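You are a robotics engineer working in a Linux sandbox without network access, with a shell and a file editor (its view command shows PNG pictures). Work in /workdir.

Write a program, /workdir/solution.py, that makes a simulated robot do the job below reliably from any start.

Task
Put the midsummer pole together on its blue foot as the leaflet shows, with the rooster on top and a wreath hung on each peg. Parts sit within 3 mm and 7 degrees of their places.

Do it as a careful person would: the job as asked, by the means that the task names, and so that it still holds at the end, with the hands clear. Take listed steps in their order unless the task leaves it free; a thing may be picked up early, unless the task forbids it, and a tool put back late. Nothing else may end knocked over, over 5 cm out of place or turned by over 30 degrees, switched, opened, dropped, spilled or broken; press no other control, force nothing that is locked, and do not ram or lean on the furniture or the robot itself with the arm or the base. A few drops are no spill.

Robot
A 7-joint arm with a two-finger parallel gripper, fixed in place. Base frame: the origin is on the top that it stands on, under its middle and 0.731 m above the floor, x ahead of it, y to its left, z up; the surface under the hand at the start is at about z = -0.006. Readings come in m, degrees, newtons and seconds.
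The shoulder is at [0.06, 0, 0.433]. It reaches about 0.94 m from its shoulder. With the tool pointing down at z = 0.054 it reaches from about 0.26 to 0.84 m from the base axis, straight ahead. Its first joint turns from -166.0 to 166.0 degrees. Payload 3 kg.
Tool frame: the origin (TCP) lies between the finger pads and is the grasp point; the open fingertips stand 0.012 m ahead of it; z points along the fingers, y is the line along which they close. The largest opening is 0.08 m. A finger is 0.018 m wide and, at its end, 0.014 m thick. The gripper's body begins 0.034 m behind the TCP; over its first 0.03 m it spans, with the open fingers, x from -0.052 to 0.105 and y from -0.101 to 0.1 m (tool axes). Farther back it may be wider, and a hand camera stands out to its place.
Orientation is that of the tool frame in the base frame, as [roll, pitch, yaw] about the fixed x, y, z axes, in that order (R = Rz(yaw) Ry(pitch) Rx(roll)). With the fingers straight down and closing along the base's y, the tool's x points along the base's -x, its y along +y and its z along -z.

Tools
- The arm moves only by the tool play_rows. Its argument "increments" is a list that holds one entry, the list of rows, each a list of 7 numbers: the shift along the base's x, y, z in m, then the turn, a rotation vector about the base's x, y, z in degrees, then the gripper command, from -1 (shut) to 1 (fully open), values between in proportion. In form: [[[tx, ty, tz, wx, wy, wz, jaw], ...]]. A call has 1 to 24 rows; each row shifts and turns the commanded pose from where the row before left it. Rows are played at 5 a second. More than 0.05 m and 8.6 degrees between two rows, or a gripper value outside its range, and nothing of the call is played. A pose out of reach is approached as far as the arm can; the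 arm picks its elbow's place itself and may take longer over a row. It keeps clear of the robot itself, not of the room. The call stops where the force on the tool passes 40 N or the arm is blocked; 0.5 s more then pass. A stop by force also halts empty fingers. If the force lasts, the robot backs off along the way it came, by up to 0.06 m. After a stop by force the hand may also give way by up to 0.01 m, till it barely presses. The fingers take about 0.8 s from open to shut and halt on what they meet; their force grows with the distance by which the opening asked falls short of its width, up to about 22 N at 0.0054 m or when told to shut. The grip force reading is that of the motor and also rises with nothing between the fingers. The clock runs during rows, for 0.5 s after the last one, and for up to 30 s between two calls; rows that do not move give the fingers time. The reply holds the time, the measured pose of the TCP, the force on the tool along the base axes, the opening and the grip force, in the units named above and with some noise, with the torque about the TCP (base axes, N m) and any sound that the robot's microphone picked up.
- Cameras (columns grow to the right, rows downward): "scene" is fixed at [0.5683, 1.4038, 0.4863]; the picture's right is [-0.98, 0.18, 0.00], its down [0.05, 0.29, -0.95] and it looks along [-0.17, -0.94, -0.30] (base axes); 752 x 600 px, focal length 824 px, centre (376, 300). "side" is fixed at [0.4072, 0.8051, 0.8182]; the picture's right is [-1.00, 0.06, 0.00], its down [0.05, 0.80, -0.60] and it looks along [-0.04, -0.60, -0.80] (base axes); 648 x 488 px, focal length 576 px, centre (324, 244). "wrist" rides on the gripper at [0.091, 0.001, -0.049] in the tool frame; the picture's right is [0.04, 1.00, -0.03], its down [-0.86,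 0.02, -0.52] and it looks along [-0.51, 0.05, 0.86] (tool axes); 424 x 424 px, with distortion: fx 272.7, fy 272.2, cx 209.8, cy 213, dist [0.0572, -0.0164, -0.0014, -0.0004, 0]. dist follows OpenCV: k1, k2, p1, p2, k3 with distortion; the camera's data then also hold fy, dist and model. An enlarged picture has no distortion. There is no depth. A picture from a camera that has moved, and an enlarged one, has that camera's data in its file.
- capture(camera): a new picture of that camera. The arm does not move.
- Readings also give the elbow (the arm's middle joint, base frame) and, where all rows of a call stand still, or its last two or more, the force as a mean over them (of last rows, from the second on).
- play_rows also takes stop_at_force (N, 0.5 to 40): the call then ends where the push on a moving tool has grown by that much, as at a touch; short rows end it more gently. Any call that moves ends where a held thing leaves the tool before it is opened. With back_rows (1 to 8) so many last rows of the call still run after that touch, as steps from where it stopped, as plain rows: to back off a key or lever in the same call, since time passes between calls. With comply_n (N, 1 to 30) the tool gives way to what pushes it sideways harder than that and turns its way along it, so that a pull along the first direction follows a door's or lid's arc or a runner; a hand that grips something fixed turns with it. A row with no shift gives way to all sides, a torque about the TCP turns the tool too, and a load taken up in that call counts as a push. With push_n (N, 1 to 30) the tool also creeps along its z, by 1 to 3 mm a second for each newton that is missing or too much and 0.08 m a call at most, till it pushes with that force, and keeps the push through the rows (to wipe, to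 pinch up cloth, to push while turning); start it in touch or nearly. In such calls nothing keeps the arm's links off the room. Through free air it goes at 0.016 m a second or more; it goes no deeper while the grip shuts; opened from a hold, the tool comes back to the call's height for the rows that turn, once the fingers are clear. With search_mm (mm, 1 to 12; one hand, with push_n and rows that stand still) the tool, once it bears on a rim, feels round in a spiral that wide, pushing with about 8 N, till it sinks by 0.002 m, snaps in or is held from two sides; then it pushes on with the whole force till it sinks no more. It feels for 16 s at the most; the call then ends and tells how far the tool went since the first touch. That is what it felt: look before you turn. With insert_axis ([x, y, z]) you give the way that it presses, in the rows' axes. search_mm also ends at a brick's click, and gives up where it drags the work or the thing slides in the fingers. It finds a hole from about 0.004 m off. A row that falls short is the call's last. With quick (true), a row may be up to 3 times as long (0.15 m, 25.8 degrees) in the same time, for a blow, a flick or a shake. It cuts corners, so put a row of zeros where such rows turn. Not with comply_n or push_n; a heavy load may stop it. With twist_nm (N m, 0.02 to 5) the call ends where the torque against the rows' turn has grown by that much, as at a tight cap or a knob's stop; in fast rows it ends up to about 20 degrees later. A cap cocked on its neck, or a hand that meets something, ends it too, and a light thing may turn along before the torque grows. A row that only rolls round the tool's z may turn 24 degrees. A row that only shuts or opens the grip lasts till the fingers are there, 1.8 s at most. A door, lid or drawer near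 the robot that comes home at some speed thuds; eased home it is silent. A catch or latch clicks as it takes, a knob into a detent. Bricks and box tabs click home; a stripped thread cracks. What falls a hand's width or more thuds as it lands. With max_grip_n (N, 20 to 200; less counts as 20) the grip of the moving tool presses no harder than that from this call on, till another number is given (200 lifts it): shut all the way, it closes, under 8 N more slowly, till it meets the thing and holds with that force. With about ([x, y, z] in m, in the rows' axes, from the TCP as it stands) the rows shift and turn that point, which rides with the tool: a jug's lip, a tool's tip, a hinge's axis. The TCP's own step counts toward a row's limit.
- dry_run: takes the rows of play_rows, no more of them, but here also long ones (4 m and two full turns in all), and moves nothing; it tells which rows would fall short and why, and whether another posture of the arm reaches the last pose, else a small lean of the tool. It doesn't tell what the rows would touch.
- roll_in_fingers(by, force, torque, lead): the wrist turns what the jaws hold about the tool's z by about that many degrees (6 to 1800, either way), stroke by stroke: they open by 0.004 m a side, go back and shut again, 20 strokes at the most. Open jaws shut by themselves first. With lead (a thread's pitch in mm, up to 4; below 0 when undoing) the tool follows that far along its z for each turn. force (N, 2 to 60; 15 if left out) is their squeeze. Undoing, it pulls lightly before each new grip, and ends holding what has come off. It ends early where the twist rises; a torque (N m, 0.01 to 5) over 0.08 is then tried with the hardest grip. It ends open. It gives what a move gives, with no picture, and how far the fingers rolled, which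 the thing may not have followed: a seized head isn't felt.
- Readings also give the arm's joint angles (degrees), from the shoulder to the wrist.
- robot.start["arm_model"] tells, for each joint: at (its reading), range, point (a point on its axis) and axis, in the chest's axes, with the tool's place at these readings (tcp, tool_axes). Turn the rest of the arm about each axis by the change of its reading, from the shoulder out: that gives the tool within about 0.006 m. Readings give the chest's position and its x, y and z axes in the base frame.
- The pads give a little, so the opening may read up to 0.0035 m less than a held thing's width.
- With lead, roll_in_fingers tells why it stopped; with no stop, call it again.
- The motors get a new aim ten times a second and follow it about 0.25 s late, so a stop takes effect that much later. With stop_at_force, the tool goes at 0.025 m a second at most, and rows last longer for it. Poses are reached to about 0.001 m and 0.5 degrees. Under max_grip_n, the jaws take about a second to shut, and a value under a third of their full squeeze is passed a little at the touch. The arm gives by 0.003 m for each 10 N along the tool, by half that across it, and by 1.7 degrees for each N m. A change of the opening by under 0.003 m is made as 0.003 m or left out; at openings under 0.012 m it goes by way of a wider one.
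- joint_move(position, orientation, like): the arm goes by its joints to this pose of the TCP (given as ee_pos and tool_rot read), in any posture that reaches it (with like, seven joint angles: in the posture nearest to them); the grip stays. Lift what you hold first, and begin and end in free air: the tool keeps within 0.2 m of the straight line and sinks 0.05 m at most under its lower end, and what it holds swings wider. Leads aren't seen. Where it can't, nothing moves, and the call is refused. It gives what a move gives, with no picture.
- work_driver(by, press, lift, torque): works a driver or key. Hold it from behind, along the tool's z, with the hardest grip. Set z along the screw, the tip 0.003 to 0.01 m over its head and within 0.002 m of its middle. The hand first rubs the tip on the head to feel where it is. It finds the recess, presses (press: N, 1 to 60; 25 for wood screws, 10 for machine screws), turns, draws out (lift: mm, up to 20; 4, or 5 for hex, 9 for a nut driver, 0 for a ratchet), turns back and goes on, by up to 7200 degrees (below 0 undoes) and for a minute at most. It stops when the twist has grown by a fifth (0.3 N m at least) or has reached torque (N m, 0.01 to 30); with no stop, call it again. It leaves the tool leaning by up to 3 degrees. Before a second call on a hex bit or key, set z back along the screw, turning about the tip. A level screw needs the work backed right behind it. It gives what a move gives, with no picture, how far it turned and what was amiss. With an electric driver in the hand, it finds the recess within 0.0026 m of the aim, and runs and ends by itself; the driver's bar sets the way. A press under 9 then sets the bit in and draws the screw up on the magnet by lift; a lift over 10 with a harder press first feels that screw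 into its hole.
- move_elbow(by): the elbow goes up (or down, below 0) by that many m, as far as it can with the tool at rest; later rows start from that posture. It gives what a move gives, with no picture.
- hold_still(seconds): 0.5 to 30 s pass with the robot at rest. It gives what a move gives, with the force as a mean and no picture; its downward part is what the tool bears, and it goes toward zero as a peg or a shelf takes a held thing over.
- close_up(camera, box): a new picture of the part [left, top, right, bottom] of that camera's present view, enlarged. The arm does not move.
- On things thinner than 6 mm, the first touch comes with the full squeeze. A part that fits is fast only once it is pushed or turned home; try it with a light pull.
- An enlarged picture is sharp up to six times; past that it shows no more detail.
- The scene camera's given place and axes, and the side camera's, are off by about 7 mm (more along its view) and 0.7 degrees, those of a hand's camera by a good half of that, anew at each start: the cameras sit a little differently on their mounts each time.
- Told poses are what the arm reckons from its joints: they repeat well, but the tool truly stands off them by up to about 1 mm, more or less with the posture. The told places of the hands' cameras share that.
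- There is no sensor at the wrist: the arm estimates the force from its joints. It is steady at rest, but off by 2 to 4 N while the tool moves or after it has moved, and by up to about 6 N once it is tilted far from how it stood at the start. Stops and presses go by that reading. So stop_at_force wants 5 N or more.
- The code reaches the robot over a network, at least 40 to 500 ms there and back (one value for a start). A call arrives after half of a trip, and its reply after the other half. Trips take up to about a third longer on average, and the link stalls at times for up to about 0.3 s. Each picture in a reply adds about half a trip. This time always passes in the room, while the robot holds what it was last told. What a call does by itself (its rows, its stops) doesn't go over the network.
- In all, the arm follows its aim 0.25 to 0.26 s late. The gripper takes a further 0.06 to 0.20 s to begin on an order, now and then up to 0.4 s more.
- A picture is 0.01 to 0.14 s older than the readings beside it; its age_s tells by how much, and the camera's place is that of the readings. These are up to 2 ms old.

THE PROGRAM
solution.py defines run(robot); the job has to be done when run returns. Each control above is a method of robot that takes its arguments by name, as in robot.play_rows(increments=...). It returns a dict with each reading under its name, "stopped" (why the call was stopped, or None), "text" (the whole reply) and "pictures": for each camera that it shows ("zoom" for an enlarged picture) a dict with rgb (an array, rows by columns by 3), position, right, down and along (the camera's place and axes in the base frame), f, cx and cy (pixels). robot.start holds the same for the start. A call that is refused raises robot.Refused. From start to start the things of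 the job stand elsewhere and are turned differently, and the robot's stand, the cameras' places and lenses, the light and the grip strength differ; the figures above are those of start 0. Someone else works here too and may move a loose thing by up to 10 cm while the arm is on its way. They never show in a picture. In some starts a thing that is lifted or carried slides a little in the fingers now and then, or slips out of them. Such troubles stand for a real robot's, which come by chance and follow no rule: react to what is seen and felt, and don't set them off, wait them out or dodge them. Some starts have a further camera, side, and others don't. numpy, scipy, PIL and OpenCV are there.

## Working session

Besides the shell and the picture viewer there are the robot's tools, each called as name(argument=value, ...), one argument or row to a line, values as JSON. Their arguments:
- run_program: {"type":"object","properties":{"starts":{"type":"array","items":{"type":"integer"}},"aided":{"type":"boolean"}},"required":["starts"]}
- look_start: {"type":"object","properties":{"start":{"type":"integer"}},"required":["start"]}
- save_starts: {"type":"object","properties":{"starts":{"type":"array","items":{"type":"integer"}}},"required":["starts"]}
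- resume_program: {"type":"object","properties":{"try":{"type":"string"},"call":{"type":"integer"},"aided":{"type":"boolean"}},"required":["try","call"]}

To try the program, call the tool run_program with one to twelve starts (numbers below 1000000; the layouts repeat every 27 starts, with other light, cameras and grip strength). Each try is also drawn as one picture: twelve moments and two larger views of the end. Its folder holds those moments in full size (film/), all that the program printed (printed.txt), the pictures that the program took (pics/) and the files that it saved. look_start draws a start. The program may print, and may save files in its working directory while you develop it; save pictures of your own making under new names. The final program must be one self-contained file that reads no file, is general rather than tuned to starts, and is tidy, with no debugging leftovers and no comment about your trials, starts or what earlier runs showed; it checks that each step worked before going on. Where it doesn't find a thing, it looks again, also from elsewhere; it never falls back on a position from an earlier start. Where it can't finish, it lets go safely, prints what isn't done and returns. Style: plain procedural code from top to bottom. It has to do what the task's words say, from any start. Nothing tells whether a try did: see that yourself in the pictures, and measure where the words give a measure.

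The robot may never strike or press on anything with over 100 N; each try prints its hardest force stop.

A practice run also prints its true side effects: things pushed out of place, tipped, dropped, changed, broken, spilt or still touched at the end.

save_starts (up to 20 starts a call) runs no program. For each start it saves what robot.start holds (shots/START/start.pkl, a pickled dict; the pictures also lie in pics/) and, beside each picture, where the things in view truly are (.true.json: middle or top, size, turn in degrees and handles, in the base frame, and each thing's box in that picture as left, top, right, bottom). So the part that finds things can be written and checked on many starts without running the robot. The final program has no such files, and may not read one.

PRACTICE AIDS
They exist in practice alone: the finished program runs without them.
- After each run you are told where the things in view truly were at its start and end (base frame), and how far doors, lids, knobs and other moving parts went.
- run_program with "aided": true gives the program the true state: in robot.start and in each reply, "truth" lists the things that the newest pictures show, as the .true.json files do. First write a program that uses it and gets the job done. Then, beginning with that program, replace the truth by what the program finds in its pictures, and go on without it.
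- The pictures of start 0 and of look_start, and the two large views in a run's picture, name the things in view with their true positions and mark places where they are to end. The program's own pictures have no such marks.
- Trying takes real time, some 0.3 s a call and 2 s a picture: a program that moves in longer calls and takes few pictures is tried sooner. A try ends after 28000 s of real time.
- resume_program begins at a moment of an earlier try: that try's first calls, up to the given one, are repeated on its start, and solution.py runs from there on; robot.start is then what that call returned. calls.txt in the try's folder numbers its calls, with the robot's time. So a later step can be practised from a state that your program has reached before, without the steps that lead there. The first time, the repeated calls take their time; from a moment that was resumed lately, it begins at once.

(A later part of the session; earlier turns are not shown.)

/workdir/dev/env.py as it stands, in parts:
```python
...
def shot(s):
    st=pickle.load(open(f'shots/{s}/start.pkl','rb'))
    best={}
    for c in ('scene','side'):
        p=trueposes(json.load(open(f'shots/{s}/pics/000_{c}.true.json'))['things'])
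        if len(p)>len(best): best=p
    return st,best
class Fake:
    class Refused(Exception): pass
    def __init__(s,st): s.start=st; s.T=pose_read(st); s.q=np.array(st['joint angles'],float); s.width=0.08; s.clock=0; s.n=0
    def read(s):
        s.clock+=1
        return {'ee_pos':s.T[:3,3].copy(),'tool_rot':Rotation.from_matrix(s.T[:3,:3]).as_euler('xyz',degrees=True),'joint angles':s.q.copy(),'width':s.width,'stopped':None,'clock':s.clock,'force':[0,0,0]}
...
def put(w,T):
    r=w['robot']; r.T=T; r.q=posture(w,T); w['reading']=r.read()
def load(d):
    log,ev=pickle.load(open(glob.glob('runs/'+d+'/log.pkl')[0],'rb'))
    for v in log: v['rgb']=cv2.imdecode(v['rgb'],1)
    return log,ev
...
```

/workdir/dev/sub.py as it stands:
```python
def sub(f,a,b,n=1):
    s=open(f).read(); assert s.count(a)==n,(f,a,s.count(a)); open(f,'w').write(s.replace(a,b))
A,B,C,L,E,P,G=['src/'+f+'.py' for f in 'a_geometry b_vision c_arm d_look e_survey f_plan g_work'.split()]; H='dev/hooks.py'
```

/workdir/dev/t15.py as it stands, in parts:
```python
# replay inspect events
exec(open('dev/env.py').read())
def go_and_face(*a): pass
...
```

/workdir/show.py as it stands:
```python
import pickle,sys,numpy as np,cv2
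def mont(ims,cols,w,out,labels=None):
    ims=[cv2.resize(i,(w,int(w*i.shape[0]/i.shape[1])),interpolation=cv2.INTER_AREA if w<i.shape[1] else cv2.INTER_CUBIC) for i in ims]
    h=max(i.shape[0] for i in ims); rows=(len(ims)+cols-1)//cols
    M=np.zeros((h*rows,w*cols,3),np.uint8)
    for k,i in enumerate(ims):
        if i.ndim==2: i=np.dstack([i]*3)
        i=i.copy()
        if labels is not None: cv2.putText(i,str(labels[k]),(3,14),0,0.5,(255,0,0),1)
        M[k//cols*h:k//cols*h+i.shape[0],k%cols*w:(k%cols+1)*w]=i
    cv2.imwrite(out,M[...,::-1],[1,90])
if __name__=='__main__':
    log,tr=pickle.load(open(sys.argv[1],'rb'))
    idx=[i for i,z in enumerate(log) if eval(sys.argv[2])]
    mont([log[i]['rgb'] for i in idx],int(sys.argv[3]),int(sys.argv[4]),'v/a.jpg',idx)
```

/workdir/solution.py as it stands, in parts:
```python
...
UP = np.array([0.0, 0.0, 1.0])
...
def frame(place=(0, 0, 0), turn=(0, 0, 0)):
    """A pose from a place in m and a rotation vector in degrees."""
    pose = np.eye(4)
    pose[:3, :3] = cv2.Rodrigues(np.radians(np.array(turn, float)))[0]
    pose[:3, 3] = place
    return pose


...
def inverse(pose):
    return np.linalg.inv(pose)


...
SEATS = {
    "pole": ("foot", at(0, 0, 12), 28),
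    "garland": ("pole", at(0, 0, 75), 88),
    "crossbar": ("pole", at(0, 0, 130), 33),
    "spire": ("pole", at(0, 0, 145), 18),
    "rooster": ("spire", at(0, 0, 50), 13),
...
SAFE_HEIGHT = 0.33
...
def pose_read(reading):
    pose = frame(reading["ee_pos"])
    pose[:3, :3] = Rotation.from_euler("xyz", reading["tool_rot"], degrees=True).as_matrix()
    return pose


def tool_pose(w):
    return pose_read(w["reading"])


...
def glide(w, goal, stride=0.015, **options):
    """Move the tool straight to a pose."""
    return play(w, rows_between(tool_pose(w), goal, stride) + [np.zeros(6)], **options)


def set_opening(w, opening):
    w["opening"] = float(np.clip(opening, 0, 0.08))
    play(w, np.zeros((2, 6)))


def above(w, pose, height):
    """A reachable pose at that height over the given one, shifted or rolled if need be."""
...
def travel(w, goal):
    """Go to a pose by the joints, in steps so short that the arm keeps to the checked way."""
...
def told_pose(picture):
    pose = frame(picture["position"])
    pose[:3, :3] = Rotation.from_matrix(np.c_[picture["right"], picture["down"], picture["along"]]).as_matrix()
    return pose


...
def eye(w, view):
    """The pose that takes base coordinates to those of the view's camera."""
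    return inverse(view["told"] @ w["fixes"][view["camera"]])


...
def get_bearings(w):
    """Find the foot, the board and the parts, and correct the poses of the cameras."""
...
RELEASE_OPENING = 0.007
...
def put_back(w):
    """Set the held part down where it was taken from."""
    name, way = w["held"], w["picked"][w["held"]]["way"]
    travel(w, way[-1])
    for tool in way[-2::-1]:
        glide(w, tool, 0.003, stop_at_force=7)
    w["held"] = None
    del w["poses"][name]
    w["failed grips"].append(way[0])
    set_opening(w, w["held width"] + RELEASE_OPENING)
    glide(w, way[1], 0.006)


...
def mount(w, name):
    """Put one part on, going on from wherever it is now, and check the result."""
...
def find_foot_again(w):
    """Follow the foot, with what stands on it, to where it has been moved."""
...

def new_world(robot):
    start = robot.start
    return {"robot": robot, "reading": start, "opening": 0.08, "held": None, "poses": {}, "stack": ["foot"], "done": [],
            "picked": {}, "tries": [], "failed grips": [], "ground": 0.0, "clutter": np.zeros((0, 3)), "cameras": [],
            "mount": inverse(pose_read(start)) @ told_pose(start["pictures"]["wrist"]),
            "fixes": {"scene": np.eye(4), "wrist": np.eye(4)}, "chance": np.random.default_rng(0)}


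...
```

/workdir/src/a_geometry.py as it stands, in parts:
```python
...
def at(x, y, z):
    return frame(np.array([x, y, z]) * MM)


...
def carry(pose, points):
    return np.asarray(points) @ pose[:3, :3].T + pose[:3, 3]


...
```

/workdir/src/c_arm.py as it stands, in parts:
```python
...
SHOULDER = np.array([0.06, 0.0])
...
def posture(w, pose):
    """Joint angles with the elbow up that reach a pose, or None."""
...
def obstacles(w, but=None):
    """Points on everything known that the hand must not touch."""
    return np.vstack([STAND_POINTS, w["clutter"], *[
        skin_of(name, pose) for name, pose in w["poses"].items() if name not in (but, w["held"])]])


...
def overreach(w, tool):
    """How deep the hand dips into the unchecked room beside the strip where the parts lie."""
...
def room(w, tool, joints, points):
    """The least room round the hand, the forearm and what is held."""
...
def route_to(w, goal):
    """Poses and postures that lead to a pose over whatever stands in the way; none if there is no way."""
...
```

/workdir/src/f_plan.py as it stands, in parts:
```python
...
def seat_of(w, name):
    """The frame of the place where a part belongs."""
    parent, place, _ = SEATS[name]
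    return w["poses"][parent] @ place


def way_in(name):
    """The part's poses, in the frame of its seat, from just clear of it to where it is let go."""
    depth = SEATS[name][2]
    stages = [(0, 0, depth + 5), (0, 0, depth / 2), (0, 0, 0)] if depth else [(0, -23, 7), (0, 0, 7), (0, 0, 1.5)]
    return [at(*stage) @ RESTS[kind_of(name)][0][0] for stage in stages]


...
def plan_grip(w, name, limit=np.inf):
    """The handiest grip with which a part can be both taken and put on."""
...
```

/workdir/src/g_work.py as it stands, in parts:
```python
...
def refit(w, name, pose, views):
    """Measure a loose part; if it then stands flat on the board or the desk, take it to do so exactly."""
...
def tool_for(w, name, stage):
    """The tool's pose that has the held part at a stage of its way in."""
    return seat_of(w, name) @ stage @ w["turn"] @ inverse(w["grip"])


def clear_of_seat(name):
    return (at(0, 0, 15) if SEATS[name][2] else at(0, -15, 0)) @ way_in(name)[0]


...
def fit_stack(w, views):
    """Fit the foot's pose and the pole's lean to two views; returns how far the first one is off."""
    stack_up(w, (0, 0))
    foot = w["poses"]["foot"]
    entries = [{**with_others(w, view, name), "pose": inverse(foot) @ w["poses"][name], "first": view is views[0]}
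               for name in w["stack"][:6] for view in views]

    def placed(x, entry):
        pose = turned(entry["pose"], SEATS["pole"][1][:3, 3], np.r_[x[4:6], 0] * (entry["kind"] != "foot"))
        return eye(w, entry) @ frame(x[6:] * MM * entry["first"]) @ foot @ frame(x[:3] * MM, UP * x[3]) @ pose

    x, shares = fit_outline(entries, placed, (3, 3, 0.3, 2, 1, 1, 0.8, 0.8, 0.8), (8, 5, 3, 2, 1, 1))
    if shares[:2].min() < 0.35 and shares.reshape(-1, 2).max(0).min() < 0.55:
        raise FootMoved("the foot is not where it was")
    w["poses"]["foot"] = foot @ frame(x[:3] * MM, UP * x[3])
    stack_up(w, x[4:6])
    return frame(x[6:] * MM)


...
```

```bash
cd /workdir && python3 - <<'EOF'
exec(open('dev/sub.py').read())
sub(G,'if shares[:2].min() < 0.35 and shares.reshape(-1, 2).max(0).min() < 0.55:','if shares.reshape(-1, 2).max(0).min() < 0.5:')
sub(G,'''    w["held"] = None
    del w["poses"][name]
    w["failed grips"].append(way[0])''','''    w["held"], w["poses"][name] = None, tool_pose(w) @ w["grip"]
    w["failed grips"].append(way[0])''')
s=open(G).read()
s=s[:s.index('def new_world(robot):')]+'''def next_step(w):
    if not w["cameras"]:
        get_bearings(w)
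    elif w["foot lost"]:
        find_foot_again(w)
        w["foot lost"] = False
    elif w["fumbles"] >= 3:
        put_back(w)
    else:
        mount(w, w["held"] or next(name for name in SEATS if name not in w["done"]))


def withdraw(w):
    """Set down what is still held and take the hand up, clear of the work."""
    try:
        if w["held"]:
            put_back(w)
        travel(w, above(w, tool_pose(w), SAFE_HEIGHT + 0.09))
    except Trouble:
        if w["held"]:
            w["held"] = None
            glide(w, frame(UP * (w["ground"] - tool_pose(w)[2, 3])) @ tool_pose(w), 0.004, stop_at_force=7)
            set_opening(w, w["held width"] + RELEASE_OPENING)
        glide(w, above(w, tool_pose(w), SAFE_HEIGHT), 0.01)


def new_world(robot):
    """All that the program knows, as it stands at the start."""
    start = robot.start
    return {"robot": robot, "reading": start, "opening": 0.08, "chance": np.random.default_rng(0),
            "mount": inverse(pose_read(start)) @ told_pose(start["pictures"]["wrist"]),
            "fixes": {"scene": np.eye(4), "wrist": np.eye(4)}, "cameras": [],
            "ground": 0.0, "clutter": np.zeros((0, 3)), "poses": {}, "held": None, "stack": ["foot"], "done": [],
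            "picked": {}, "tries": [], "failed grips": [], "fumbles": 0, "foot lost": False}


def run(robot):
    w, troubles = new_world(robot), 0
    while len(w["done"]) < len(SEATS) and troubles < 14:
        try:
            next_step(w)
            w["fumbles"] = 0
        except (Trouble, robot.Refused) as trouble:
            print(f"Trying again: {trouble}.")
            troubles += 1
            w["foot lost"] |= isinstance(trouble, FootMoved)
            w["fumbles"] = w["fumbles"] + 1 if w["held"] else 0
    withdraw(w)
    missing = [name for name in SEATS if name not in w["done"]]
    print(f"Not done: the {', the '.join(missing)}." if missing else "The midsummer pole is put together.")
'''
open(G,'w').write(s)
EOF
cat src/*.py dev/hooks.py > solution.py
```

```text
(no output)
```

run_program(
  starts=[7,8,10,12,13,14],
  aided=true,
)

```text
start 7: the program ran to its end; ended at 867 s after 531 calls; force stops 0; side effects: none; picture: runs/019_start7/film.png
truly, at the start (base frame, m): pole foot middle [0.388, -0.218, 0.024], turned -63.0 degrees; leafy pole middle [0.318, -0.108, 0.086], turned 146.0 degrees; spoked garland middle [0.287, 0.005, 0.011], turned 160.0 degrees; leafy crossbar middle [0.224, -0.111, 0.012], turned 162.0 degrees; pole spire middle [0.519, -0.358, 0.036], turned 30.0 degrees; gilt rooster middle [0.502, -0.3, 0.025], turned 22.0 degrees; flower wreath middle [0.454, -0.371, 0.031], turned 133.0 degrees; flower wreath middle [0.508, -0.456, 0.031], turned 134.0 degrees; midsummer pole leaflet middle [0.68, -0.026, 0.131], turned -45.0 degrees; midsummer pole board middle [0.391, -0.229, 0.011], turned -47.0 degrees; pocket diary middle [0.359, 0.183, 0.006], turned -9.0 degrees; disc player middle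 [0.515, 0.313, 0.017], turned -45.0 degrees; shaggy troll figure middle [0.854, 0.256, 0.228], turned -81.0 degrees; folded glasses middle [0.482, 0.337, 0.06], turned -17.0 degrees; disc player lid middle [0.484, 0.34, 0.033], turned to -0.0 degrees (shut 0.0, open 75.0); sponge middle [0.924, -0.055, 0.014]
truly, at the end (base frame, m): pole foot middle [0.388, -0.218, 0.024], turned -63.0 degrees; leafy pole middle [0.388, -0.219, 0.098], turned 27.0 degrees; spoked garland middle [0.388, -0.218, 0.098], turned 28.0 degrees; leafy crossbar middle [0.379, -0.224, 0.154], turned -63.0 degrees; pole spire middle [0.388, -0.219, 0.193], turned -63.0 degrees; gilt rooster middle [0.388, -0.219, 0.232], turned -62.0 degrees; flower wreath middle [0.341, -0.172, 0.139], turned 119.0 degrees; flower wreath middle [0.402, -0.284, 0.138], turned -60.0 degrees; midsummer pole board middle [0.391, -0.229, 0.011], turned -47.0 degrees
truly, parts that move: disc player lid turns from 0 (shut) to 75 (open) degrees: -0 at the start, -0 to -0 on the way, -0 at the end; disc player play key slides from 0 (shut) to 2 (open) mm: -0 at the start, -0 to -0 on the way, -0 at the end
The midsummer pole is put together.

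start 8: the program ran to its end; ended at 884 s after 592 calls; force stops 0; side effects: none; picture: runs/019_start8/film.png
truly, at the start (base frame, m): pole foot middle [0.41, 0.223, 0.02], turned 85.0 degrees; leafy pole middle [0.568, 0.248, 0.082], turned 42.0 degrees; spoked garland middle [0.674, 0.32, 0.007], turned 59.0 degrees; leafy crossbar middle [0.534, 0.352, 0.008], turned -156.0 degrees; pole spire middle [0.287, -0.055, 0.032], turned 162.0 degrees; gilt rooster middle [0.279, 0.044, 0.021], turned -159.0 degrees; flower wreath middle [0.284, 0.133, 0.026], turned -136.0 degrees; flower wreath middle [0.217, 0.099, 0.026], turned 49.0 degrees; midsummer pole leaflet middle [0.586, -0.093, 0.127], turned -143.0 degrees; midsummer pole board middle [0.427, 0.195, 0.007], turned -138.0 degrees; pocket diary middle [0.769, 0.212, 0.002], turned -75.0 degrees; disc player play key middle [0.87, 0.054, 0.034], slid to -0.0 (shut 0.0, open 0.002); ink pad middle [0.717, -0.237, 0.0], turned -106.0 degrees; mobile phone middle [0.844, -0.123, -0.001], turned -43.0 degrees; black folder middle [0.363, -0.383, 0.229], turned -138.0 degrees; stack of papers middle [0.36, -0.383, 0.242], turned -138.0 degrees
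truly, at the end (base frame, m): pole foot middle [0.41, 0.223, 0.02], turned 85.0 degrees; leafy pole middle [0.409, 0.224, 0.094], turned 85.0 degrees; spoked garland middle [0.409, 0.223, 0.094], turned 175.0 degrees; leafy crossbar middle [0.41, 0.235, 0.15], turned 175.0 degrees; pole spire middle [0.409, 0.224, 0.189], turned -5.0 degrees; gilt rooster middle [0.409, 0.224, 0.228], turned 175.0 degrees; flower wreath middle [0.347, 0.248, 0.134], turned -4.0 degrees; flower wreath middle [0.475, 0.237, 0.134], turned -3.0 degrees; midsummer pole board middle [0.427, 0.195, 0.007], turned -138.0 degrees
truly, parts that move: disc player play key slides from 0 (shut) to 2 (open) mm: -0 at the start, -0 to -0 on the way, -0 at the end; disc player lid turns from 0 (shut) to 75 (open) degrees: -0 at the start, -0 to -0 on the way, -0 at the end
Trying again: the foot is not where it was.
     SOUND 223.8 thud
Trying again: the garland slipped out of the fingers.
Trying again: the pole was not straight.
The midsummer pole is put together.

start 10: the program ran to its end; ended at 801 s after 623 calls; force stops 0; side effects: none; picture: runs/019_start10/film.png
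truly, at the start (base frame, m): pole foot middle [0.477, -0.225, 0.022], turned 122.0 degrees; leafy pole middle [0.382, -0.046, 0.084], turned 129.0 degrees; spoked garland middle [0.301, 0.027, 0.009], turned -124.0 degrees; leafy crossbar middle [0.285, -0.119, 0.01], turned 123.0 degrees; pole spire middle [0.567, -0.192, 0.034], turned 110.0 degrees; gilt rooster middle [0.676, -0.357, 0.023], turned -178.0 degrees; flower wreath middle [0.537, -0.338, 0.028], turned 138.0 degrees; flower wreath middle [0.605, -0.4, 0.028], turned 138.0 degrees; disc player play key middle [0.557, 0.253, 0.036], slid to -0.0 (shut 0.0, open 0.002); folded glasses middle [0.501, 0.37, 0.058], turned -12.0 degrees; midsummer pole leaflet middle [0.728, 0.04, 0.129], turned -42.0 degrees; pocket diary middle [0.327, 0.254, 0.004], turned -38.0 degrees; disc player lid middle [0.503, 0.373, 0.031], turned to -0.0 degrees (shut 0.0, open 75.0); disc player middle [0.536, 0.349, 0.015], turned -40.0 degrees; radio aerial tip middle [0.56, 0.5, 0.41], slid to 0.0 (shut 0.0, open 0.17); tall troll figure middle [0.726, 0.432, 0.225], turned -32.0 degrees
truly, at the end (base frame, m): pole foot middle [0.477, -0.225, 0.022], turned 122.0 degrees; leafy pole middle [0.477, -0.225, 0.096], turned 32.0 degrees; spoked garland middle [0.477, -0.226, 0.096], turned -58.0 degrees; leafy crossbar middle [0.468, -0.23, 0.151], turned -58.0 degrees; pole spire middle [0.477, -0.225, 0.19], turned 34.0 degrees; gilt rooster middle [0.477, -0.225, 0.23], turned -56.0 degrees; flower wreath middle [0.495, -0.289, 0.137], turned 122.0 degrees; flower wreath middle [0.427, -0.18, 0.136], turned -58.0 degrees; midsummer pole board middle [0.461, -0.202, 0.009], turned -42.0 degrees
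truly, parts that move: disc player play key slides from 0 (shut) to 2 (open) mm: -0 at the start, -0 to -0 on the way, -0 at the end; disc player lid turns from 0 (shut) to 75 (open) degrees: -0 at the start, -0 to -0 on the way, -0 at the end; radio aerial tip slides from 0 (shut) to 170 (open) mm: 0 at the start, 0 to 0 on the way, 0 at the end
Trying again: there is no clear way.
Trying again: there is no clear way.
Trying again: there is no clear way.
Trying again: there is no clear way.
Trying again: there is no clear way.
Trying again: there is no clear way.
Trying again: there is no clear way.
Trying again: there is no clear way.
Trying again: there is no clear way.
Trying again: there is no clear way.
Trying again: there is no clear way.
Trying again: there is no clear way.
The midsummer pole is put together.

start 12: the program ran to its end; ended at 663 s after 525 calls; force stops 0; side effects: none; picture: runs/019_start12/film.png
truly, at the start (base frame, m): pole foot middle [0.459, -0.192, 0.016], turned -45.0 degrees; leafy pole middle [0.368, -0.077, 0.078], turned 135.0 degrees; spoked garland middle [0.275, -0.031, 0.003], turned -97.0 degrees; leafy crossbar middle [0.264, -0.121, 0.004], turned 147.0 degrees; pole spire middle [0.569, -0.282, 0.028], turned 33.0 degrees; gilt rooster middle [0.645, -0.261, 0.017], turned 164.0 degrees; flower wreath middle [0.509, -0.352, 0.023], turned 137.0 degrees; flower wreath middle [0.594, -0.4, 0.023], turned 140.0 degrees; midsummer pole leaflet middle [0.683, 0.012, 0.123], turned -38.0 degrees; midsummer pole board middle [0.441, -0.209, 0.003], turned -40.0 degrees; shaggy troll figure middle [0.775, 0.319, 0.22], turned -31.0 degrees; sponge middle [0.93, 0.041, 0.006]; disc player middle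 [0.498, 0.348, 0.009], turned -38.0 degrees
truly, at the end (base frame, m): pole foot middle [0.459, -0.192, 0.016], turned -45.0 degrees; leafy pole middle [0.459, -0.192, 0.09], turned 135.0 degrees; spoked garland middle [0.459, -0.192, 0.09], turned 45.0 degrees; leafy crossbar middle [0.468, -0.184, 0.146], turned 135.0 degrees; pole spire middle [0.459, -0.191, 0.185], turned -45.0 degrees; gilt rooster middle [0.46, -0.191, 0.224], turned 136.0 degrees; flower wreath middle [0.518, -0.224, 0.13], turned -49.0 degrees; flower wreath middle [0.427, -0.133, 0.13], turned -43.0 degrees; midsummer pole board middle [0.441, -0.209, 0.003], turned -40.0 degrees; midsummer pole leaflet middle [0.683, 0.012, 0.123], turned -38.0 degrees
truly, parts that move: disc player lid turns from 0 (shut) to 75 (open) degrees: -0 at the start, -0 to -0 on the way, -0 at the end
The midsummer pole is put together.

start 13: the program ran to its end; ended at 886 s after 688 calls; force stops 0; side effects: none; picture: runs/019_start13/film.png
truly, at the start (base frame, m): pole foot middle [0.341, -0.203, 0.024], turned 39.0 degrees; leafy pole middle [0.338, -0.076, 0.085], turned 137.0 degrees; spoked garland middle [0.288, -0.004, 0.011], turned 4.0 degrees; leafy crossbar middle [0.231, -0.114, 0.011], turned -43.0 degrees; pole spire middle [0.456, -0.156, 0.035], turned -31.0 degrees; gilt rooster middle [0.568, -0.319, 0.025], turned -25.0 degrees; flower wreath middle [0.479, -0.323, 0.03], turned -35.0 degrees; flower wreath middle [0.531, -0.433, 0.03], turned 126.0 degrees; midsummer pole leaflet middle [0.667, -0.019, 0.13], turned -47.0 degrees; disc player play key middle [0.502, 0.24, 0.038], slid to -0.0 (shut 0.0, open 0.002); tall troll figure middle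 [0.692, 0.362, 0.226], turned -69.0 degrees; shaggy troll figure middle [0.855, 0.261, 0.228], turned -61.0 degrees; mobile phone middle [0.698, 0.23, 0.002], turned 50.0 degrees; folded glasses middle [0.448, 0.357, 0.059], turned -13.0 degrees; disc player middle [0.483, 0.336, 0.017], turned -41.0 degrees; pocket diary middle [0.307, 0.193, 0.006], turned -54.0 degrees
truly, at the end (base frame, m): pole foot middle [0.341, -0.203, 0.024], turned 39.0 degrees; leafy pole middle [0.342, -0.202, 0.097], turned -51.0 degrees; spoked garland middle [0.342, -0.203, 0.098], turned 39.0 degrees; leafy crossbar middle [0.35, -0.195, 0.153], turned 129.0 degrees; pole spire middle [0.341, -0.202, 0.192], turned -51.0 degrees; gilt rooster middle [0.342, -0.202, 0.232], turned 128.0 degrees; flower wreath middle [0.314, -0.143, 0.138], turned 132.0 degrees; flower wreath middle [0.396, -0.24, 0.138], turned -50.0 degrees; midsummer pole board middle [0.402, -0.212, 0.011], turned -43.0 degrees; midsummer pole leaflet middle [0.667, -0.019, 0.13], turned -47.0 degrees
truly, parts that move: disc player play key slides from 0 (shut) to 2 (open) mm: -0 at the start, -0 to -0 on the way, -0 at the end; disc player lid turns from 0 (shut) to 75 (open) degrees: -0 at the start, -0 to -0 on the way, -0 at the end
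Trying again: there is no clear way.
Trying again: there is no clear way.
Trying again: there is no clear way.
Trying again: there is no clear way.
Trying again: there is no clear way.
Trying again: there is no clear way.
Trying again: there is no clear way.
Trying again: there is no clear way.
Trying again: there is no clear way.
Trying again: there is no clear way.
Trying again: there is no clear way.
Trying again: there is no clear way.
Trying again: there is no clear way.
Trying again: there is no clear way.
Not done: the second wreath.

start 14: the program ran to its end; ended at 760 s after 521 calls; force stops 0; side effects: none; picture: runs/019_start14/film.png
truly, at the start (base frame, m): pole foot middle [0.38, -0.209, 0.017], turned -67.0 degrees; leafy pole middle [0.333, -0.056, 0.079], turned -154.0 degrees; spoked garland middle [0.238, 0.028, 0.004], turned 129.0 degrees; leafy crossbar middle [0.204, -0.108, 0.005], turned -47.0 degrees; pole spire middle [0.594, -0.317, 0.029], turned 8.0 degrees; gilt rooster middle [0.492, -0.239, 0.018], turned 32.0 degrees; flower wreath middle [0.445, -0.342, 0.024], turned 125.0 degrees; flower wreath middle [0.494, -0.426, 0.024], turned 132.0 degrees; midsummer pole board middle [0.37, -0.214, 0.004], turned -48.0 degrees; midsummer pole leaflet middle [0.664, -0.029, 0.124], turned -50.0 degrees
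truly, at the end (base frame, m): pole foot middle [0.38, -0.209, 0.017], turned -67.0 degrees; leafy pole middle [0.38, -0.209, 0.091], turned 23.0 degrees; spoked garland middle [0.381, -0.209, 0.091], turned 23.0 degrees; leafy crossbar middle [0.391, -0.205, 0.147], turned 113.0 degrees; pole spire middle [0.381, -0.209, 0.186], turned -66.0 degrees; gilt rooster middle [0.381, -0.21, 0.225], turned 115.0 degrees; flower wreath middle [0.423, -0.261, 0.131], turned 112.0 degrees; flower wreath middle [0.373, -0.143, 0.132], turned 113.0 degrees; midsummer pole board middle [0.37, -0.214, 0.004], turned -48.0 degrees; midsummer pole leaflet middle [0.664, -0.029, 0.124], turned -50.0 degrees
truly, parts that move: disc player lid turns from 0 (shut) to 75 (open) degrees: -0 at the start, -0 to -0 on the way, -0 at the end; radio tuning dial turns from 0 (shut) to 280 (open) degrees: 35 at the start, 35 to 35 on the way, 35 at the end
The midsummer pole is put together.
```

```bash
cd /workdir && grep -v "^      true" runs/019_start8/out.txt | cut -c1-210 | sed -n '1,22p;'; echo ...; tail -12 runs/019_start8/out.txt | cut -c1-230; for s in 10 13; do echo == $s; uniq runs/019_start$s/out.txt | grep -B5 -A3 "no clear" | cut -c1-200; done
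```

```text
[64] recognise True cpu 4 foo[-0.5  0.   0.3] cro[ 1.9 -0.5 -0.2] spi[-0.5 -1.6 -0.2] fir[-0.5 -0.6  1.3] sec[-1.  -1.1  1.3] gar[0.  0.4 0.3] pol[-0.5 -1.1 -0.2] roo[-0.7 -1.5  0.3]
[93] bearings ['scene', 'wrist'] fix [ -2.2    3.06 -13.55] [ 0.14  0.08 -0.11] foot [-0.6  0.2  0.8] [ 0.  -0.   0.1] cpu 10
[101] locate pole [0.4 0.  0.4] [-0.1 -0.   0.1] [0.73 0.78] cpu 1
[101]   plan 0.2 h286 t0 h322 t0 [  0.   0. 147.] cpu 0
[128]   picked, width 8.4 [-0.1  0.   1.6] [ 0.1 -0.3 -0.3]
[133]   e7 grip [ 0.6 0.3 -0.5] [ 0.1 0.1 -0.1] 1 [0.73 0.84]  w[0.5 0. 0.1]0.83 s[-0.5 0. -0.2]0.85 p[0. 0. 0.]0.83 at [ -0.3 -35.1 48.7]
[137]   e9 grip [ 0.1 0.1 -0.4] [ 0. -0.1 0. ] 1 [0.78 0.83]  s[-0.3 0.2 0. ]0.83 p[ 0.3 -0.2 0.1]0.83 at [-0.6 0.2 33.2]
     stop 149.9 stopped in row 7 [0.0, 0.3, 1.6] [0.4 0.1 1.2]
[164]   e10 inspect pole err [-0.1  0.3  0.2] [-0.1 -0.4  0. ] po[0.87 0.84]0.2/0
[176] locate garland [-0.5  0.1  0.9] [-0. -0. -0.] [0.73 0.71] cpu 3
[176]   plan 13.2 h265 t45 h106 t45 [ 1.45  2.   15.46] cpu 2
[200]   picked, width 56.0 [0.  1.2 0.9] [-0.  -0.   0.1]
Trying again: the foot is not where it was.
     SOUND 223.8 thud
     stop 223.8 the held thing left the tool; the commanded pose is now the measured one [-0.4, 0.2, 1.5] [-32.3 74.6 228.6]
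Trying again: the garland slipped out of the fingers.
[248]   e14 inspect foot err [-0.7 -0.5  0.4] [0.  0.  0.2] 
[279] recognise True cpu 2 foo[-0.7 -0.5  0.4] pol[ 0.2 -0.4 -0.1] cro[-0.3 -1.   0.3] spi[ 0.3 -1.1  0.3] fir[-0.2 -1.6  1.8] gar[-1.2 -0.6  0.8] sec[-2.2 -0.6  1.8] roo[ 0.1 -2.   0.8]
[295] locate garland [-0.9  0.6  0.9] [-0.  -0.  -0.2] [0.71 0.74] cpu 3
[295]   plan 19.8 h268 t45 h214 t45 [ 0.76  2.35 15.46] cpu 1
[322]   picked, width 53.6 [-1.2  1.8  0.9] [ 0.  -0.2 -0.1]
[328]   e20 grip [1.3 0.6 0.5] [-0.1 0.4 -0.7] 1 [0.73 0.75]  w[ 0.3 -0.1 0. ]0.42 w[0.3 1.6 0.7]0.82 s[1.3 0.7 2.8]0.89 p[-0.1 0.2 0. ]0.84 at [ -1.6 -3.1 107.4]
...
[763] locate second wreath [-0.   0.4  0.9] [-0.3  0.1 -0. ] [0.65 0.79] cpu 1
[763]   plan 8.5 h192 t0 h312 t56 [22.1  8.5 -0. ] cpu 4
[793]   picked, width 9.1 [-0.5  0.5  1. ] [ 0.5 -1.1  0.1]
[810]   e62 grip [-0.4 0.3 -0.7] [ 0.1 -0.9 0.6] 1 [0.74 0.74]  w[-0.8 0.8 0.3]0.76 s[1.6 2. 1.6]0.77 p[ 0.1 -0.4 0. ][-1.1 -0.5 0.1]0.82 at [ -0.2 -36.6  8.3]
[816]   e64 grip [0.3 0. 0.1] [ 0.2 0. -0.2] 1 [0.74 0.75]  s[-1. -1.4 -0.6]0.79 p[ 0.3 0. -0.1][-0.3 0.3 0. ]0.79 at [ 0. -23.1  7.6]
[846]   e65 inspect second wreath err [-0.4  0.2  0.3] [-0.9 -5.  -0.2] ga[0.79 0.7 ]1.0/1 cr[0.73 0.64]0.5/1 sp[0.78 0.73]0.4/2 ro[0.65 0.53]0.4/4 fi[0.79 0.7 ]1.1/3 se[0.76 0.77]1.6/1
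      true: po[ 1 -1 12]-90 ga[ 1  0 87]0 cr[  1  -1 142]0 sp[  1  -2 157]179 ro[  2  -2 207]0 fi[ 65 -20 134]-179 se[-64 -20 134]-178
[846]   plan 0.2 h322 t0 h322 t0 [ 0.  0. 28.] cpu 0
Trying again: the pole was not straight.
[880]   e66 inspect second wreath err [ 0.  -0.2  0.5] [-0.3  2.2 -1.3] ga[0.75 0.73]0.9/0 cr[0.78 0.73]0.5/1 sp[0.   0.72]0.9/2 ro[0.72 0.5 ]1.3/2 fi[0.  0.8]0.9/3 se[0.8 0.8]1.3/1
      true: po[ 1 -1 12]-90 ga[ 1  0 87]0 cr[  1  -1 142]0 sp[  1  -1 157]179 ro[  2  -1 207]0 fi[ 65 -20 134]-179 se[-64 -19 134]-178
The midsummer pole is put together.
== 10
[465]   e48 inspect rooster err [0.9 0.5 0. ] [0.2 0.3 0.2] ga[0.8  0.75]0.6/0 cr[0.78 0.81]0.6/0 sp[0.72 0.67]0.8/2 ro[0.79 0.57]0.8/0
      true: ro[  1   0 207]1
[475] locate first wreath [-0.1  0.9  0.7] [ 1.3  0.9 -0.5] [0.7  0.79] cpu 1
[475]   plan 4.4 h353 t-2 h326 t60 [-22.1   8.5  -0. ] cpu 1
[499]   picked, width 9.0 [ 0.5 -0.2  1. ] [ 1.3  1.  -0. ]
Trying again: there is no clear way.
[513] locate first wreath [ 0.8 -0.6  1.1] [ 2.5  2.  -0.9] [0.73 0.71] cpu 1
[513]   plan 4.5 h172 t3 h326 t60 [21.35  9.72 -0.  ] cpu 1
[533]   picked, width 9.0 [0.4 0.5 0.4] [3.6 3.  0.3]
Trying again: there is no clear way.
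[547] locate first wreath [0.3 0.7 0.6] [3.5 4.2 0. ] [0.78 0.72] cpu 1
[547]   plan 9.6 h83 t0 h237 t0 [ 0.  4. -0.] cpu 6
[569]   picked, width 52.5 [1.2 1.  1.1] [3.  3.9 0.2]
Trying again: there is no clear way.
[583] locate first wreath [ 0.5  0.4 -0.2] [ 3.4  3.6 -0.6] [0.7  0.75] cpu 1
[583]   plan 9.6 h263 t0 h57 t0 [ 0.  4. -0.] cpu 5
[606]   picked, width 52.5 [0.2 0.3 1. ] [ 2.7  2.4 -0.2]
Trying again: there is no clear way.
[621] locate first wreath [0.7 0.9 0.6] [ 4.7  3.9 -0.4] [0.65 0.78] cpu 1
[621]   plan 9.8 h13 t-5 h165 t-14 [27.74  9.5  -2.05] cpu 9
[652]   picked, width 10.3 [7.2 1.4 7.3] [-4.1 -5.9 -9.5]
== 13
[700]   e65 grip [ 1.3 0. -0.3] [-0.2 -5.  1.4] 31 [0.68 0.7 ]  s[-0.9 -0.9 0.3]0.82 p[ 0.8 0.6 -0.1][ 0.2 -0.1 0.4]0.73 at [ -0.6 -23.9  6. ]
[707]   e67 grip [0. 0.1 0. ] [-1.9 0.3 0.8] 31 [0.71 0.7 ]  s[ 0.2 -0.7 -0.6]0.77 p[-0.4 1.7 0.3][ 0.1 0.4 -1.7]0.70 at [ -0.7 -20.4  6.7]
[714]   e69 grip [ 0.1 0. -0.1] [-0.6 -6.6 1.5] 31 [0.69 0.71]  s[-1.9 -0.7 0.3]0.82 p[ 1.9 -0.7 0. ][-0.4 0.1 2.2]0.73 at [ 0.2 -24.3  8.1]
[742]   e70 inspect second wreath err [ 0.4 -0.3  1.2] [-0.  -0.  -1.3] ga[0.67 0.76]0.4/1 cr[0.74 0.6 ]0.9/1 sp[0.71 0.75]0.6/1 ro[0.45 0.67]1.1/2 fi[0.78 0.57]1.1/1 se[0.77 0.73]4.1/2
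      true: po[ 0 -1 12]-179 ga[-1 -1 87]-89 cr[  1  -1 142]0 sp[  1  -1 157]-179 ro[  1  -1 207]0 fi[ 64 -16 134]3 se[-63 -20 134]-178
Trying again: there is no clear way.
[752]   e71 inspect second wreath err [0.5 0.8 0.6] [-0.7 -0.8 -1. ] ga[0.74 0.69]0.8/1 cr[0.68 0.73]0.5/2 sp[0.63 0.71]0.6/3 ro[0.7  0.37]1.4/2 fi[0.75 0.79]1.1/1 se[0.77 0.78]3.6/3
      true: po[ 0 -1 12]-179 ga[-1 -1 87]-89 cr[  1  -1 142]0 sp[  1  -1 157]-179 ro[  1  -1 207]0 fi[ 64 -16 134]3 se[-63 -20 134]-178
Trying again: there is no clear way.
[762]   e72 inspect second wreath err [0.4 0.8 0.3] [ 0.  -0.2 -1.2] ga[0.76 0.69]0.7/1 cr[0.7  0.75]0.4/2 sp[0.63 0.72]0.5/3 ro[0.69 0.37]1.4/2 fi[0.74 0.79]1.1/1 se[0.76 0.78]3.6/2
      true: po[ 0 -1 12]-179 ga[-1 -1 87]-89 cr[  1  -1 142]0 sp[  1  -1 157]-179 ro[  1  -1 207]0 fi[ 64 -16 134]3 se[-63 -20 134]-178
Trying again: there is no clear way.
[774]   e73 inspect second wreath err [0.2 0.3 0.3] [ 0.3 -0.1 -1.2] ga[0.76 0.69]0.7/1 cr[0.71 0.75]0.4/1 sp[0.   0.74]0.6/3 ro[0.68 0.37]1.4/2 fi[0.75 0.79]1.1/1 se[0.76 0.77]3.6/2
      true: po[ 0 -1 12]-179 ga[-1 -1 87]-89 cr[  1  -1 142]0 sp[  1  -1 157]-179 ro[  1  -1 207]0 fi[ 64 -16 134]3 se[-63 -20 134]-178
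Trying again: there is no clear way.
[784]   e74 inspect second wreath err [0.  0.6 0.1] [ 0.4 -0.  -1.3] ga[0.76 0.68]0.6/1 cr[0.7  0.74]0.5/2 sp[0.59 0.73]0.4/2 ro[0.7  0.36]1.4/1 fi[0.75 0.78]1.1/1 se[0.74 0.77]3.7/2
      true: po[ 0 -1 12]-179 ga[-1 -1 87]-89 cr[  1  -1 142]0 sp[  1  -1 157]-179 ro[  1  -1 207]0 fi[ 64 -16 134]3 se[-63 -20 134]-178
Trying again: there is no clear way.
[795]   e75 inspect second wreath err [ 0.1  0.6 -0.1] [ 0.4  0.1 -1.3] ga[0.75 0.7 ]0.7/1 cr[0.72 0.75]0.4/1 sp[0.6  0.74]0.5/2 ro[0.7  0.38]1.5/2 fi[0.74 0.8 ]1.1/1 se[0.76 0.77]3.7/2
      true: po[ 0 -1 12]-179 ga[-1 -1 87]-89 cr[  1  -1 142]0 sp[  1  -1 157]-179 ro[  1  -1 207]0 fi[ 64 -16 134]3 se[-63 -20 134]-178
Trying again: there is no clear way.
[806]   e76 inspect second wreath err [0.3 0.6 0.1] [ 0.1 -0.2 -1.1] ga[0.76 0.69]0.6/1 cr[0.68 0.76]0.5/2 sp[0.   0.73]0.6/3 ro[0.7  0.38]1.4/2 fi[0.75 0.79]1.1/1 se[0.75 0.77]3.7/2
      true: po[ 0 -1 12]-179 ga[-1 -1 87]-89 cr[  1  -1 142]0 sp[  1  -1 157]-179 ro[  1  -1 207]0 fi[ 64 -16 134]3 se[-63 -20 134]-178
Trying again: there is no clear way.
[817]   e77 inspect second wreath err [0.2 0.6 0.1] [ 0.3  0.  -1.3] ga[0.75 0.69]0.7/1 cr[0.69 0.76]0.5/2 sp[0.59 0.73]0.6/2 ro[0.69 0.38]1.6/1 fi[0.73 0.8 ]1.1/1 se[0.75 0.78]3.7/2
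      true: po[ 0 -1 12]-179 ga[-1 -1 87]-89 cr[  1  -1 142]0 sp[  1  -1 157]-179 ro[  1  -1 207]0 fi[ 64 -16 134]3 se[-63 -20 134]-178
Trying again: there is no clear way.
[828]   e78 inspect second wreath err [-0.1  0.7 -0.1] [ 0.2 -0.2 -1.2] ga[0.76 0.7 ]0.7/1 cr[0.69 0.75]0.5/1 sp[0.   0.73]0.5/3 ro[0.7  0.38]1.4/2 fi[0.75 0.79]1.1/1 se[0.75 0.77]3.7/2
      true: po[ 0 -1 12]-179 ga[-1 -1 87]-89 cr[  1  -1 142]0 sp[  1  -1 157]-179 ro[  1  -1 207]0 fi[ 64 -16 134]3 se[-63 -20 134]-178
Trying again: there is no clear way.
[838]   e79 inspect second wreath err [-0.1  0.6  0. ] [ 0.2 -0.1 -1.2] ga[0.75 0.7 ]0.7/1 cr[0.69 0.76]0.5/2 sp[0.6  0.73]0.4/3 ro[0.69 0.37]1.4/2 fi[0.75 0.78]1.1/1 se[0.77 0.77]3.8/2
      true: po[ 0 -1 12]-179 ga[-1 -1 87]-89 cr[  1  -1 142]0 sp[  1  -1 157]-179 ro[  1  -1 207]0 fi[ 64 -16 134]3 se[-63 -20 134]-178
Trying again: there is no clear way.
[849]   e80 inspect second wreath err [-0.1  0.7 -0. ] [ 0.3 -0.  -1.2] ga[0.76 0.69]0.7/1 cr[0.69 0.76]0.5/1 sp[0.   0.74]0.5/3 ro[0.7  0.37]1.4/2 fi[0.73 0.79]1.1/1 se[0.74 0.77]3.6/2
      true: po[ 0 -1 12]-179 ga[-1 -1 87]-89 cr[  1  -1 142]0 sp[  1  -1 157]-179 ro[  1  -1 207]0 fi[ 64 -16 134]3 se[-63 -20 134]-178
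Trying again: there is no clear way.
[860]   e81 inspect second wreath err [-0.1  0.6  0. ] [ 0.3 -0.1 -1.3] ga[0.76 0.7 ]0.7/1 cr[0.68 0.76]0.5/1 sp[0.59 0.73]0.4/2 ro[0.67 0.38]1.5/1 fi[0.72 0.79]1.1/1 se[0.76 0.78]3.7/2
      true: po[ 0 -1 12]-179 ga[-1 -1 87]-89 cr[  1  -1 142]0 sp[  1  -1 157]-179 ro[  1  -1 207]0 fi[ 64 -16 134]3 se[-63 -20 134]-178
Trying again: there is no clear way.
[871]   e82 inspect second wreath err [ 0.   0.5 -0.2] [ 0.1 -0.2 -1.2] ga[0.75 0.7 ]0.7/1 cr[0.7  0.74]0.4/1 sp[0.61 0.73]0.5/3 ro[0.7  0.36]1.5/2 fi[0.75 0.79]1.1/1 se[0.76 0.77]3.7/2
      true: po[ 0 -1 12]-179 ga[-1 -1 87]-89 cr[  1  -1 142]0 sp[  1  -1 157]-179 ro[  1  -1 207]0 fi[ 64 -16 134]3 se[-63 -20 134]-178
Trying again: there is no clear way.
[881]   e83 inspect second wreath err [ 0.   0.6 -0.1] [ 0.1 -0.2 -1.2] ga[0.75 0.68]0.7/1 cr[0.68 0.73]0.4/1 sp[0.56 0.73]0.4/3 ro[0.7  0.36]1.4/2 fi[0.73 0.79]1.1/1 se[0.74 0.76]3.6/2
      true: po[ 0 -1 12]-179 ga[-1 -1 87]-89 cr[  1  -1 142]0 sp[  1  -1 157]-179 ro[  1  -1 207]0 fi[ 64 -16 134]3 se[-63 -20 134]-178
Trying again: there is no clear way.
Not done: the second wreath.
```

```bash
cd /workdir && cat > dev/t13.py <<'EOF'
exec(open('dev/env.py').read())
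def rep(w,goal):
    pts=obstacles(w); q=np.array(w['reading']['joint angles']); qg=posture(w,goal)
    print('here',tool_pose(w)[:3,3],q,'goal',goal[:3,3],qg,'wrist r',np.linalg.norm(carry(goal,(0,0,-0.21))[:2]-SHOULDER))
    if qg is not None: print(room(w,tool_pose(w),q,pts),room(w,goal,qg,pts),overreach(w,tool_pose(w)),overreach(w,goal))
    t=time.time(); print(len(route_to(w,goal)),time.time()-t)
log,ev=load('019_start10')
k=[i for i,e in enumerate(ev) if e[0]=='refit' and e[2][0]=='first wreath']; print(k)
for i in k[0],k[6]:
    fn,w,a,tr=ev[i]; w['robot']=r=Fake(shot(10)[0]); n='first wreath'
    w['poses'][n]=refit(w,n,a[1],[log[j] for j in a[2]])[0]
    p=plan_grip(w,n); hold=inverse(w['poses'][n])@p['take']
    r.width=p['width']; put(w,frame(UP*0.05)@p['take']); w['held']=n; w['grip']=inverse(hold)
    w['turn']=inverse(seat_of(w,n)@way_in(n)[-1])@p['put']@inverse(hold)
    rep(w,tool_for(w,n,clear_of_seat(n))); print(posture(w,p['put']))
log,ev=load('019_start13')
fn,w,a,tr=ev[72]; w['robot']=r=Fake(shot(13)[0]); n='second wreath'; w['reading']['width']=w['picked'][n]['width']+0.01
rep(w,w['poses'][n]@w['picked'][n]['hold']@at(0,0,-45)); print(w['poses'][n],w['picked'][n]['hold'])
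log,ev=load('019_start8'); fn,w,a,tr=ev[13]
v=[v for v in log if v['tag']=='line_up:garland'][:2]
cv2.imwrite('v/a.jpg',np.hstack([cv2.resize(v[0]['rgb'],(531,424)),v[1]['rgb']])[...,::-1])
EOF
python3 - < dev/t13.py
```

```text
[49, 50, 51, 52, 53, 54, 55, 56, 57, 58, 59, 60, 61, 62, 63]
here [ 0.59 -0.38  0.09] [ -36.1    49.49    0.01   97.83    0.96   34.1  -174.37] goal [ 0.39 -0.18  0.13] None wrist r 0.23142473707104308
0 0.004149436950683594
[  -8.35   24.47   -1.42  155.19 -131.77   59.16    0.28]
here [ 0.61 -0.4   0.08] [-36.28  54.76   0.01  87.06   0.47  43.59  96.37] goal [ 0.39 -0.2   0.14] None wrist r 0.22737556598209152
0 0.004204273223876953
[  -3.32   29.58   -1.31  155.15 -127.54   77.17   94.41]
here [ 0.39 -0.13  0.32] [ -20.   -15.7    0.4  151.6   -5.8   58.3 -195.9] goal [ 0.32 -0.12  0.19] None wrist r 0.2868032238638823
0 0.006213665008544922
[[-0.66 -0.01  0.76  0.31]
 [ 0.76  0.01  0.66 -0.14]
 [-0.02  1.    0.    0.14]
 [ 0.    0.    0.    1.  ]] [[-0.07 -0.97 -0.23  0.  ]
 [-0.35  0.24 -0.91  0.01]
 [ 0.93  0.01 -0.36  0.01]
 [ 0.    0.    0.    1.  ]]
```

View /workdir/v/a.jpg

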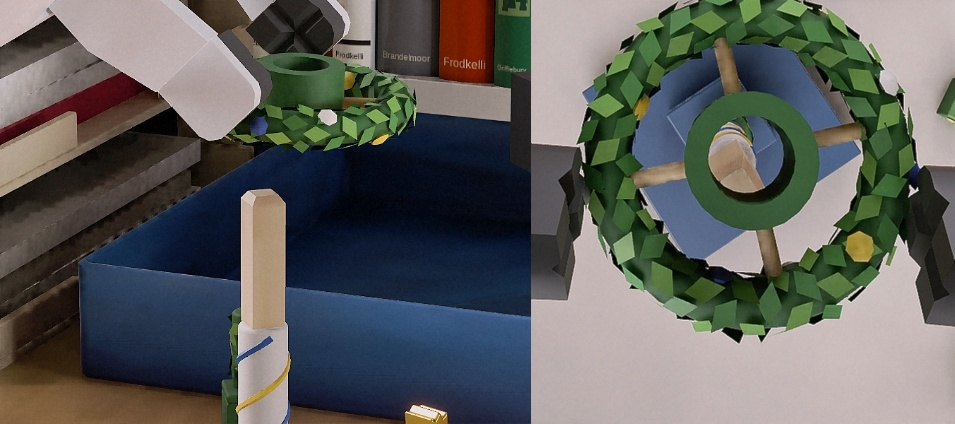

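```bash
cd /workdir && cat > dev/t13.py <<'EOF'
exec(open('dev/env.py').read())
for f in sorted(glob.glob('runs/01[0-9]*/log.pkl')):
    try: log,ev=pickle.load(open(f,'rb'))
    except Exception as e: continue
    last=None; seen=set()
    for fn,w,a,tr in ev:
        if fn=='refit' and a[0]=='garland' and 'garland' in tr: last=(pose_read(w['reading']),tr['garland'])
        if w.get('held')=='garland' and last and w['held width'] not in seen:
            seen.add(w['held width']); T=inverse(last[1])@last[0]
            ang=np.degrees(np.arctan2(T[1,1],T[0,1]))
            print(f[5:17],'%.1f'%(w['held width']*1000),'ang %.0f'%ang,'mod36 %.0f mod30 %.0f'%(ang%36,ang%30),T[:3,3]*1000)
EOF
python3 - < dev/t13.py
```

```text
Traceback (most recent call last):
  File "<stdin>", line 6, in <module>
ValueError: too many values to unpack (expected 4)
```

```bash
cd /workdir && sed -i 's/for fn,w,a,tr in ev:/for fn,w,a,tr in [e for e in ev if len(e)==4]:/' dev/t13.py && python3 - < dev/t13.py
```

```text
Traceback (most recent call last):
  File "<stdin>", line 8, in <module>
AttributeError: 'str' object has no attribute 'get'
```

```bash
cd /workdir && sed -i 's/if len(e)==4\]/if len(e)==4 and isinstance(e[1],dict)]/' dev/t13.py && python3 - < dev/t13.py
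```

```text
011_start4/l 53.5 ang 119 mod36 11 mod30 29 [ 3.78  2.13 17.6 ]
012_start4/l 53.5 ang 119 mod36 11 mod30 29 [ 3.06  1.44 17.2 ]
013_start0/l 55.8 ang 30 mod36 30 mod30 30 [ 2.11 -2.44 17.  ]
013_start4/l 53.5 ang 119 mod36 11 mod30 29 [ 2.77  1.49 17.8 ]
017_start1/l 53.6 ang 54 mod36 18 mod30 24 [ 2.5  -2.12 17.1 ]
017_start11/ 53.1 ang -90 mod36 18 mod30 30 [-3.01  0.12 18.8 ]
017_start4/l 53.2 ang 125 mod36 17 mod30 5 [ 3.42  2.39 16.6 ]
017_start6/l 55.9 ang 72 mod36 0 mod30 12 [ 3.18 -0.61 15.6 ]
018_start1/l 53.6 ang 54 mod36 18 mod30 24 [ 2.65 -1.41 16.2 ]
018_start11/ 53.1 ang -90 mod36 18 mod30 30 [-2.76  0.49 17.9 ]
018_start2/l 53.5 ang -53 mod36 19 mod30 7 [-3.11 -1.4  15.5 ]
018_start6/l 53.5 ang 18 mod36 18 mod30 18 [ 1.   -2.94 15.1 ]
019_start10/ 56.0 ang 143 mod36 35 mod30 23 [ 0.96  1.97 16.1 ]
019_start12/ 53.4 ang -89 mod36 19 mod30 1 [-4.29 -0.33 15.1 ]
019_start13/ 53.2 ang -18 mod36 18 mod30 12 [-0.96 -3.64 15.  ]
019_start14/ 53.3 ang -89 mod36 19 mod30 1 [-2.81  0.34 16.5 ]
019_start7/l 55.9 ang -108 mod36 36 mod30 12 [-3.23  1.27 16.5 ]
019_start8/l 53.6 ang -18 mod36 18 mod30 12 [-1.23 -4.06 16.3 ]
```

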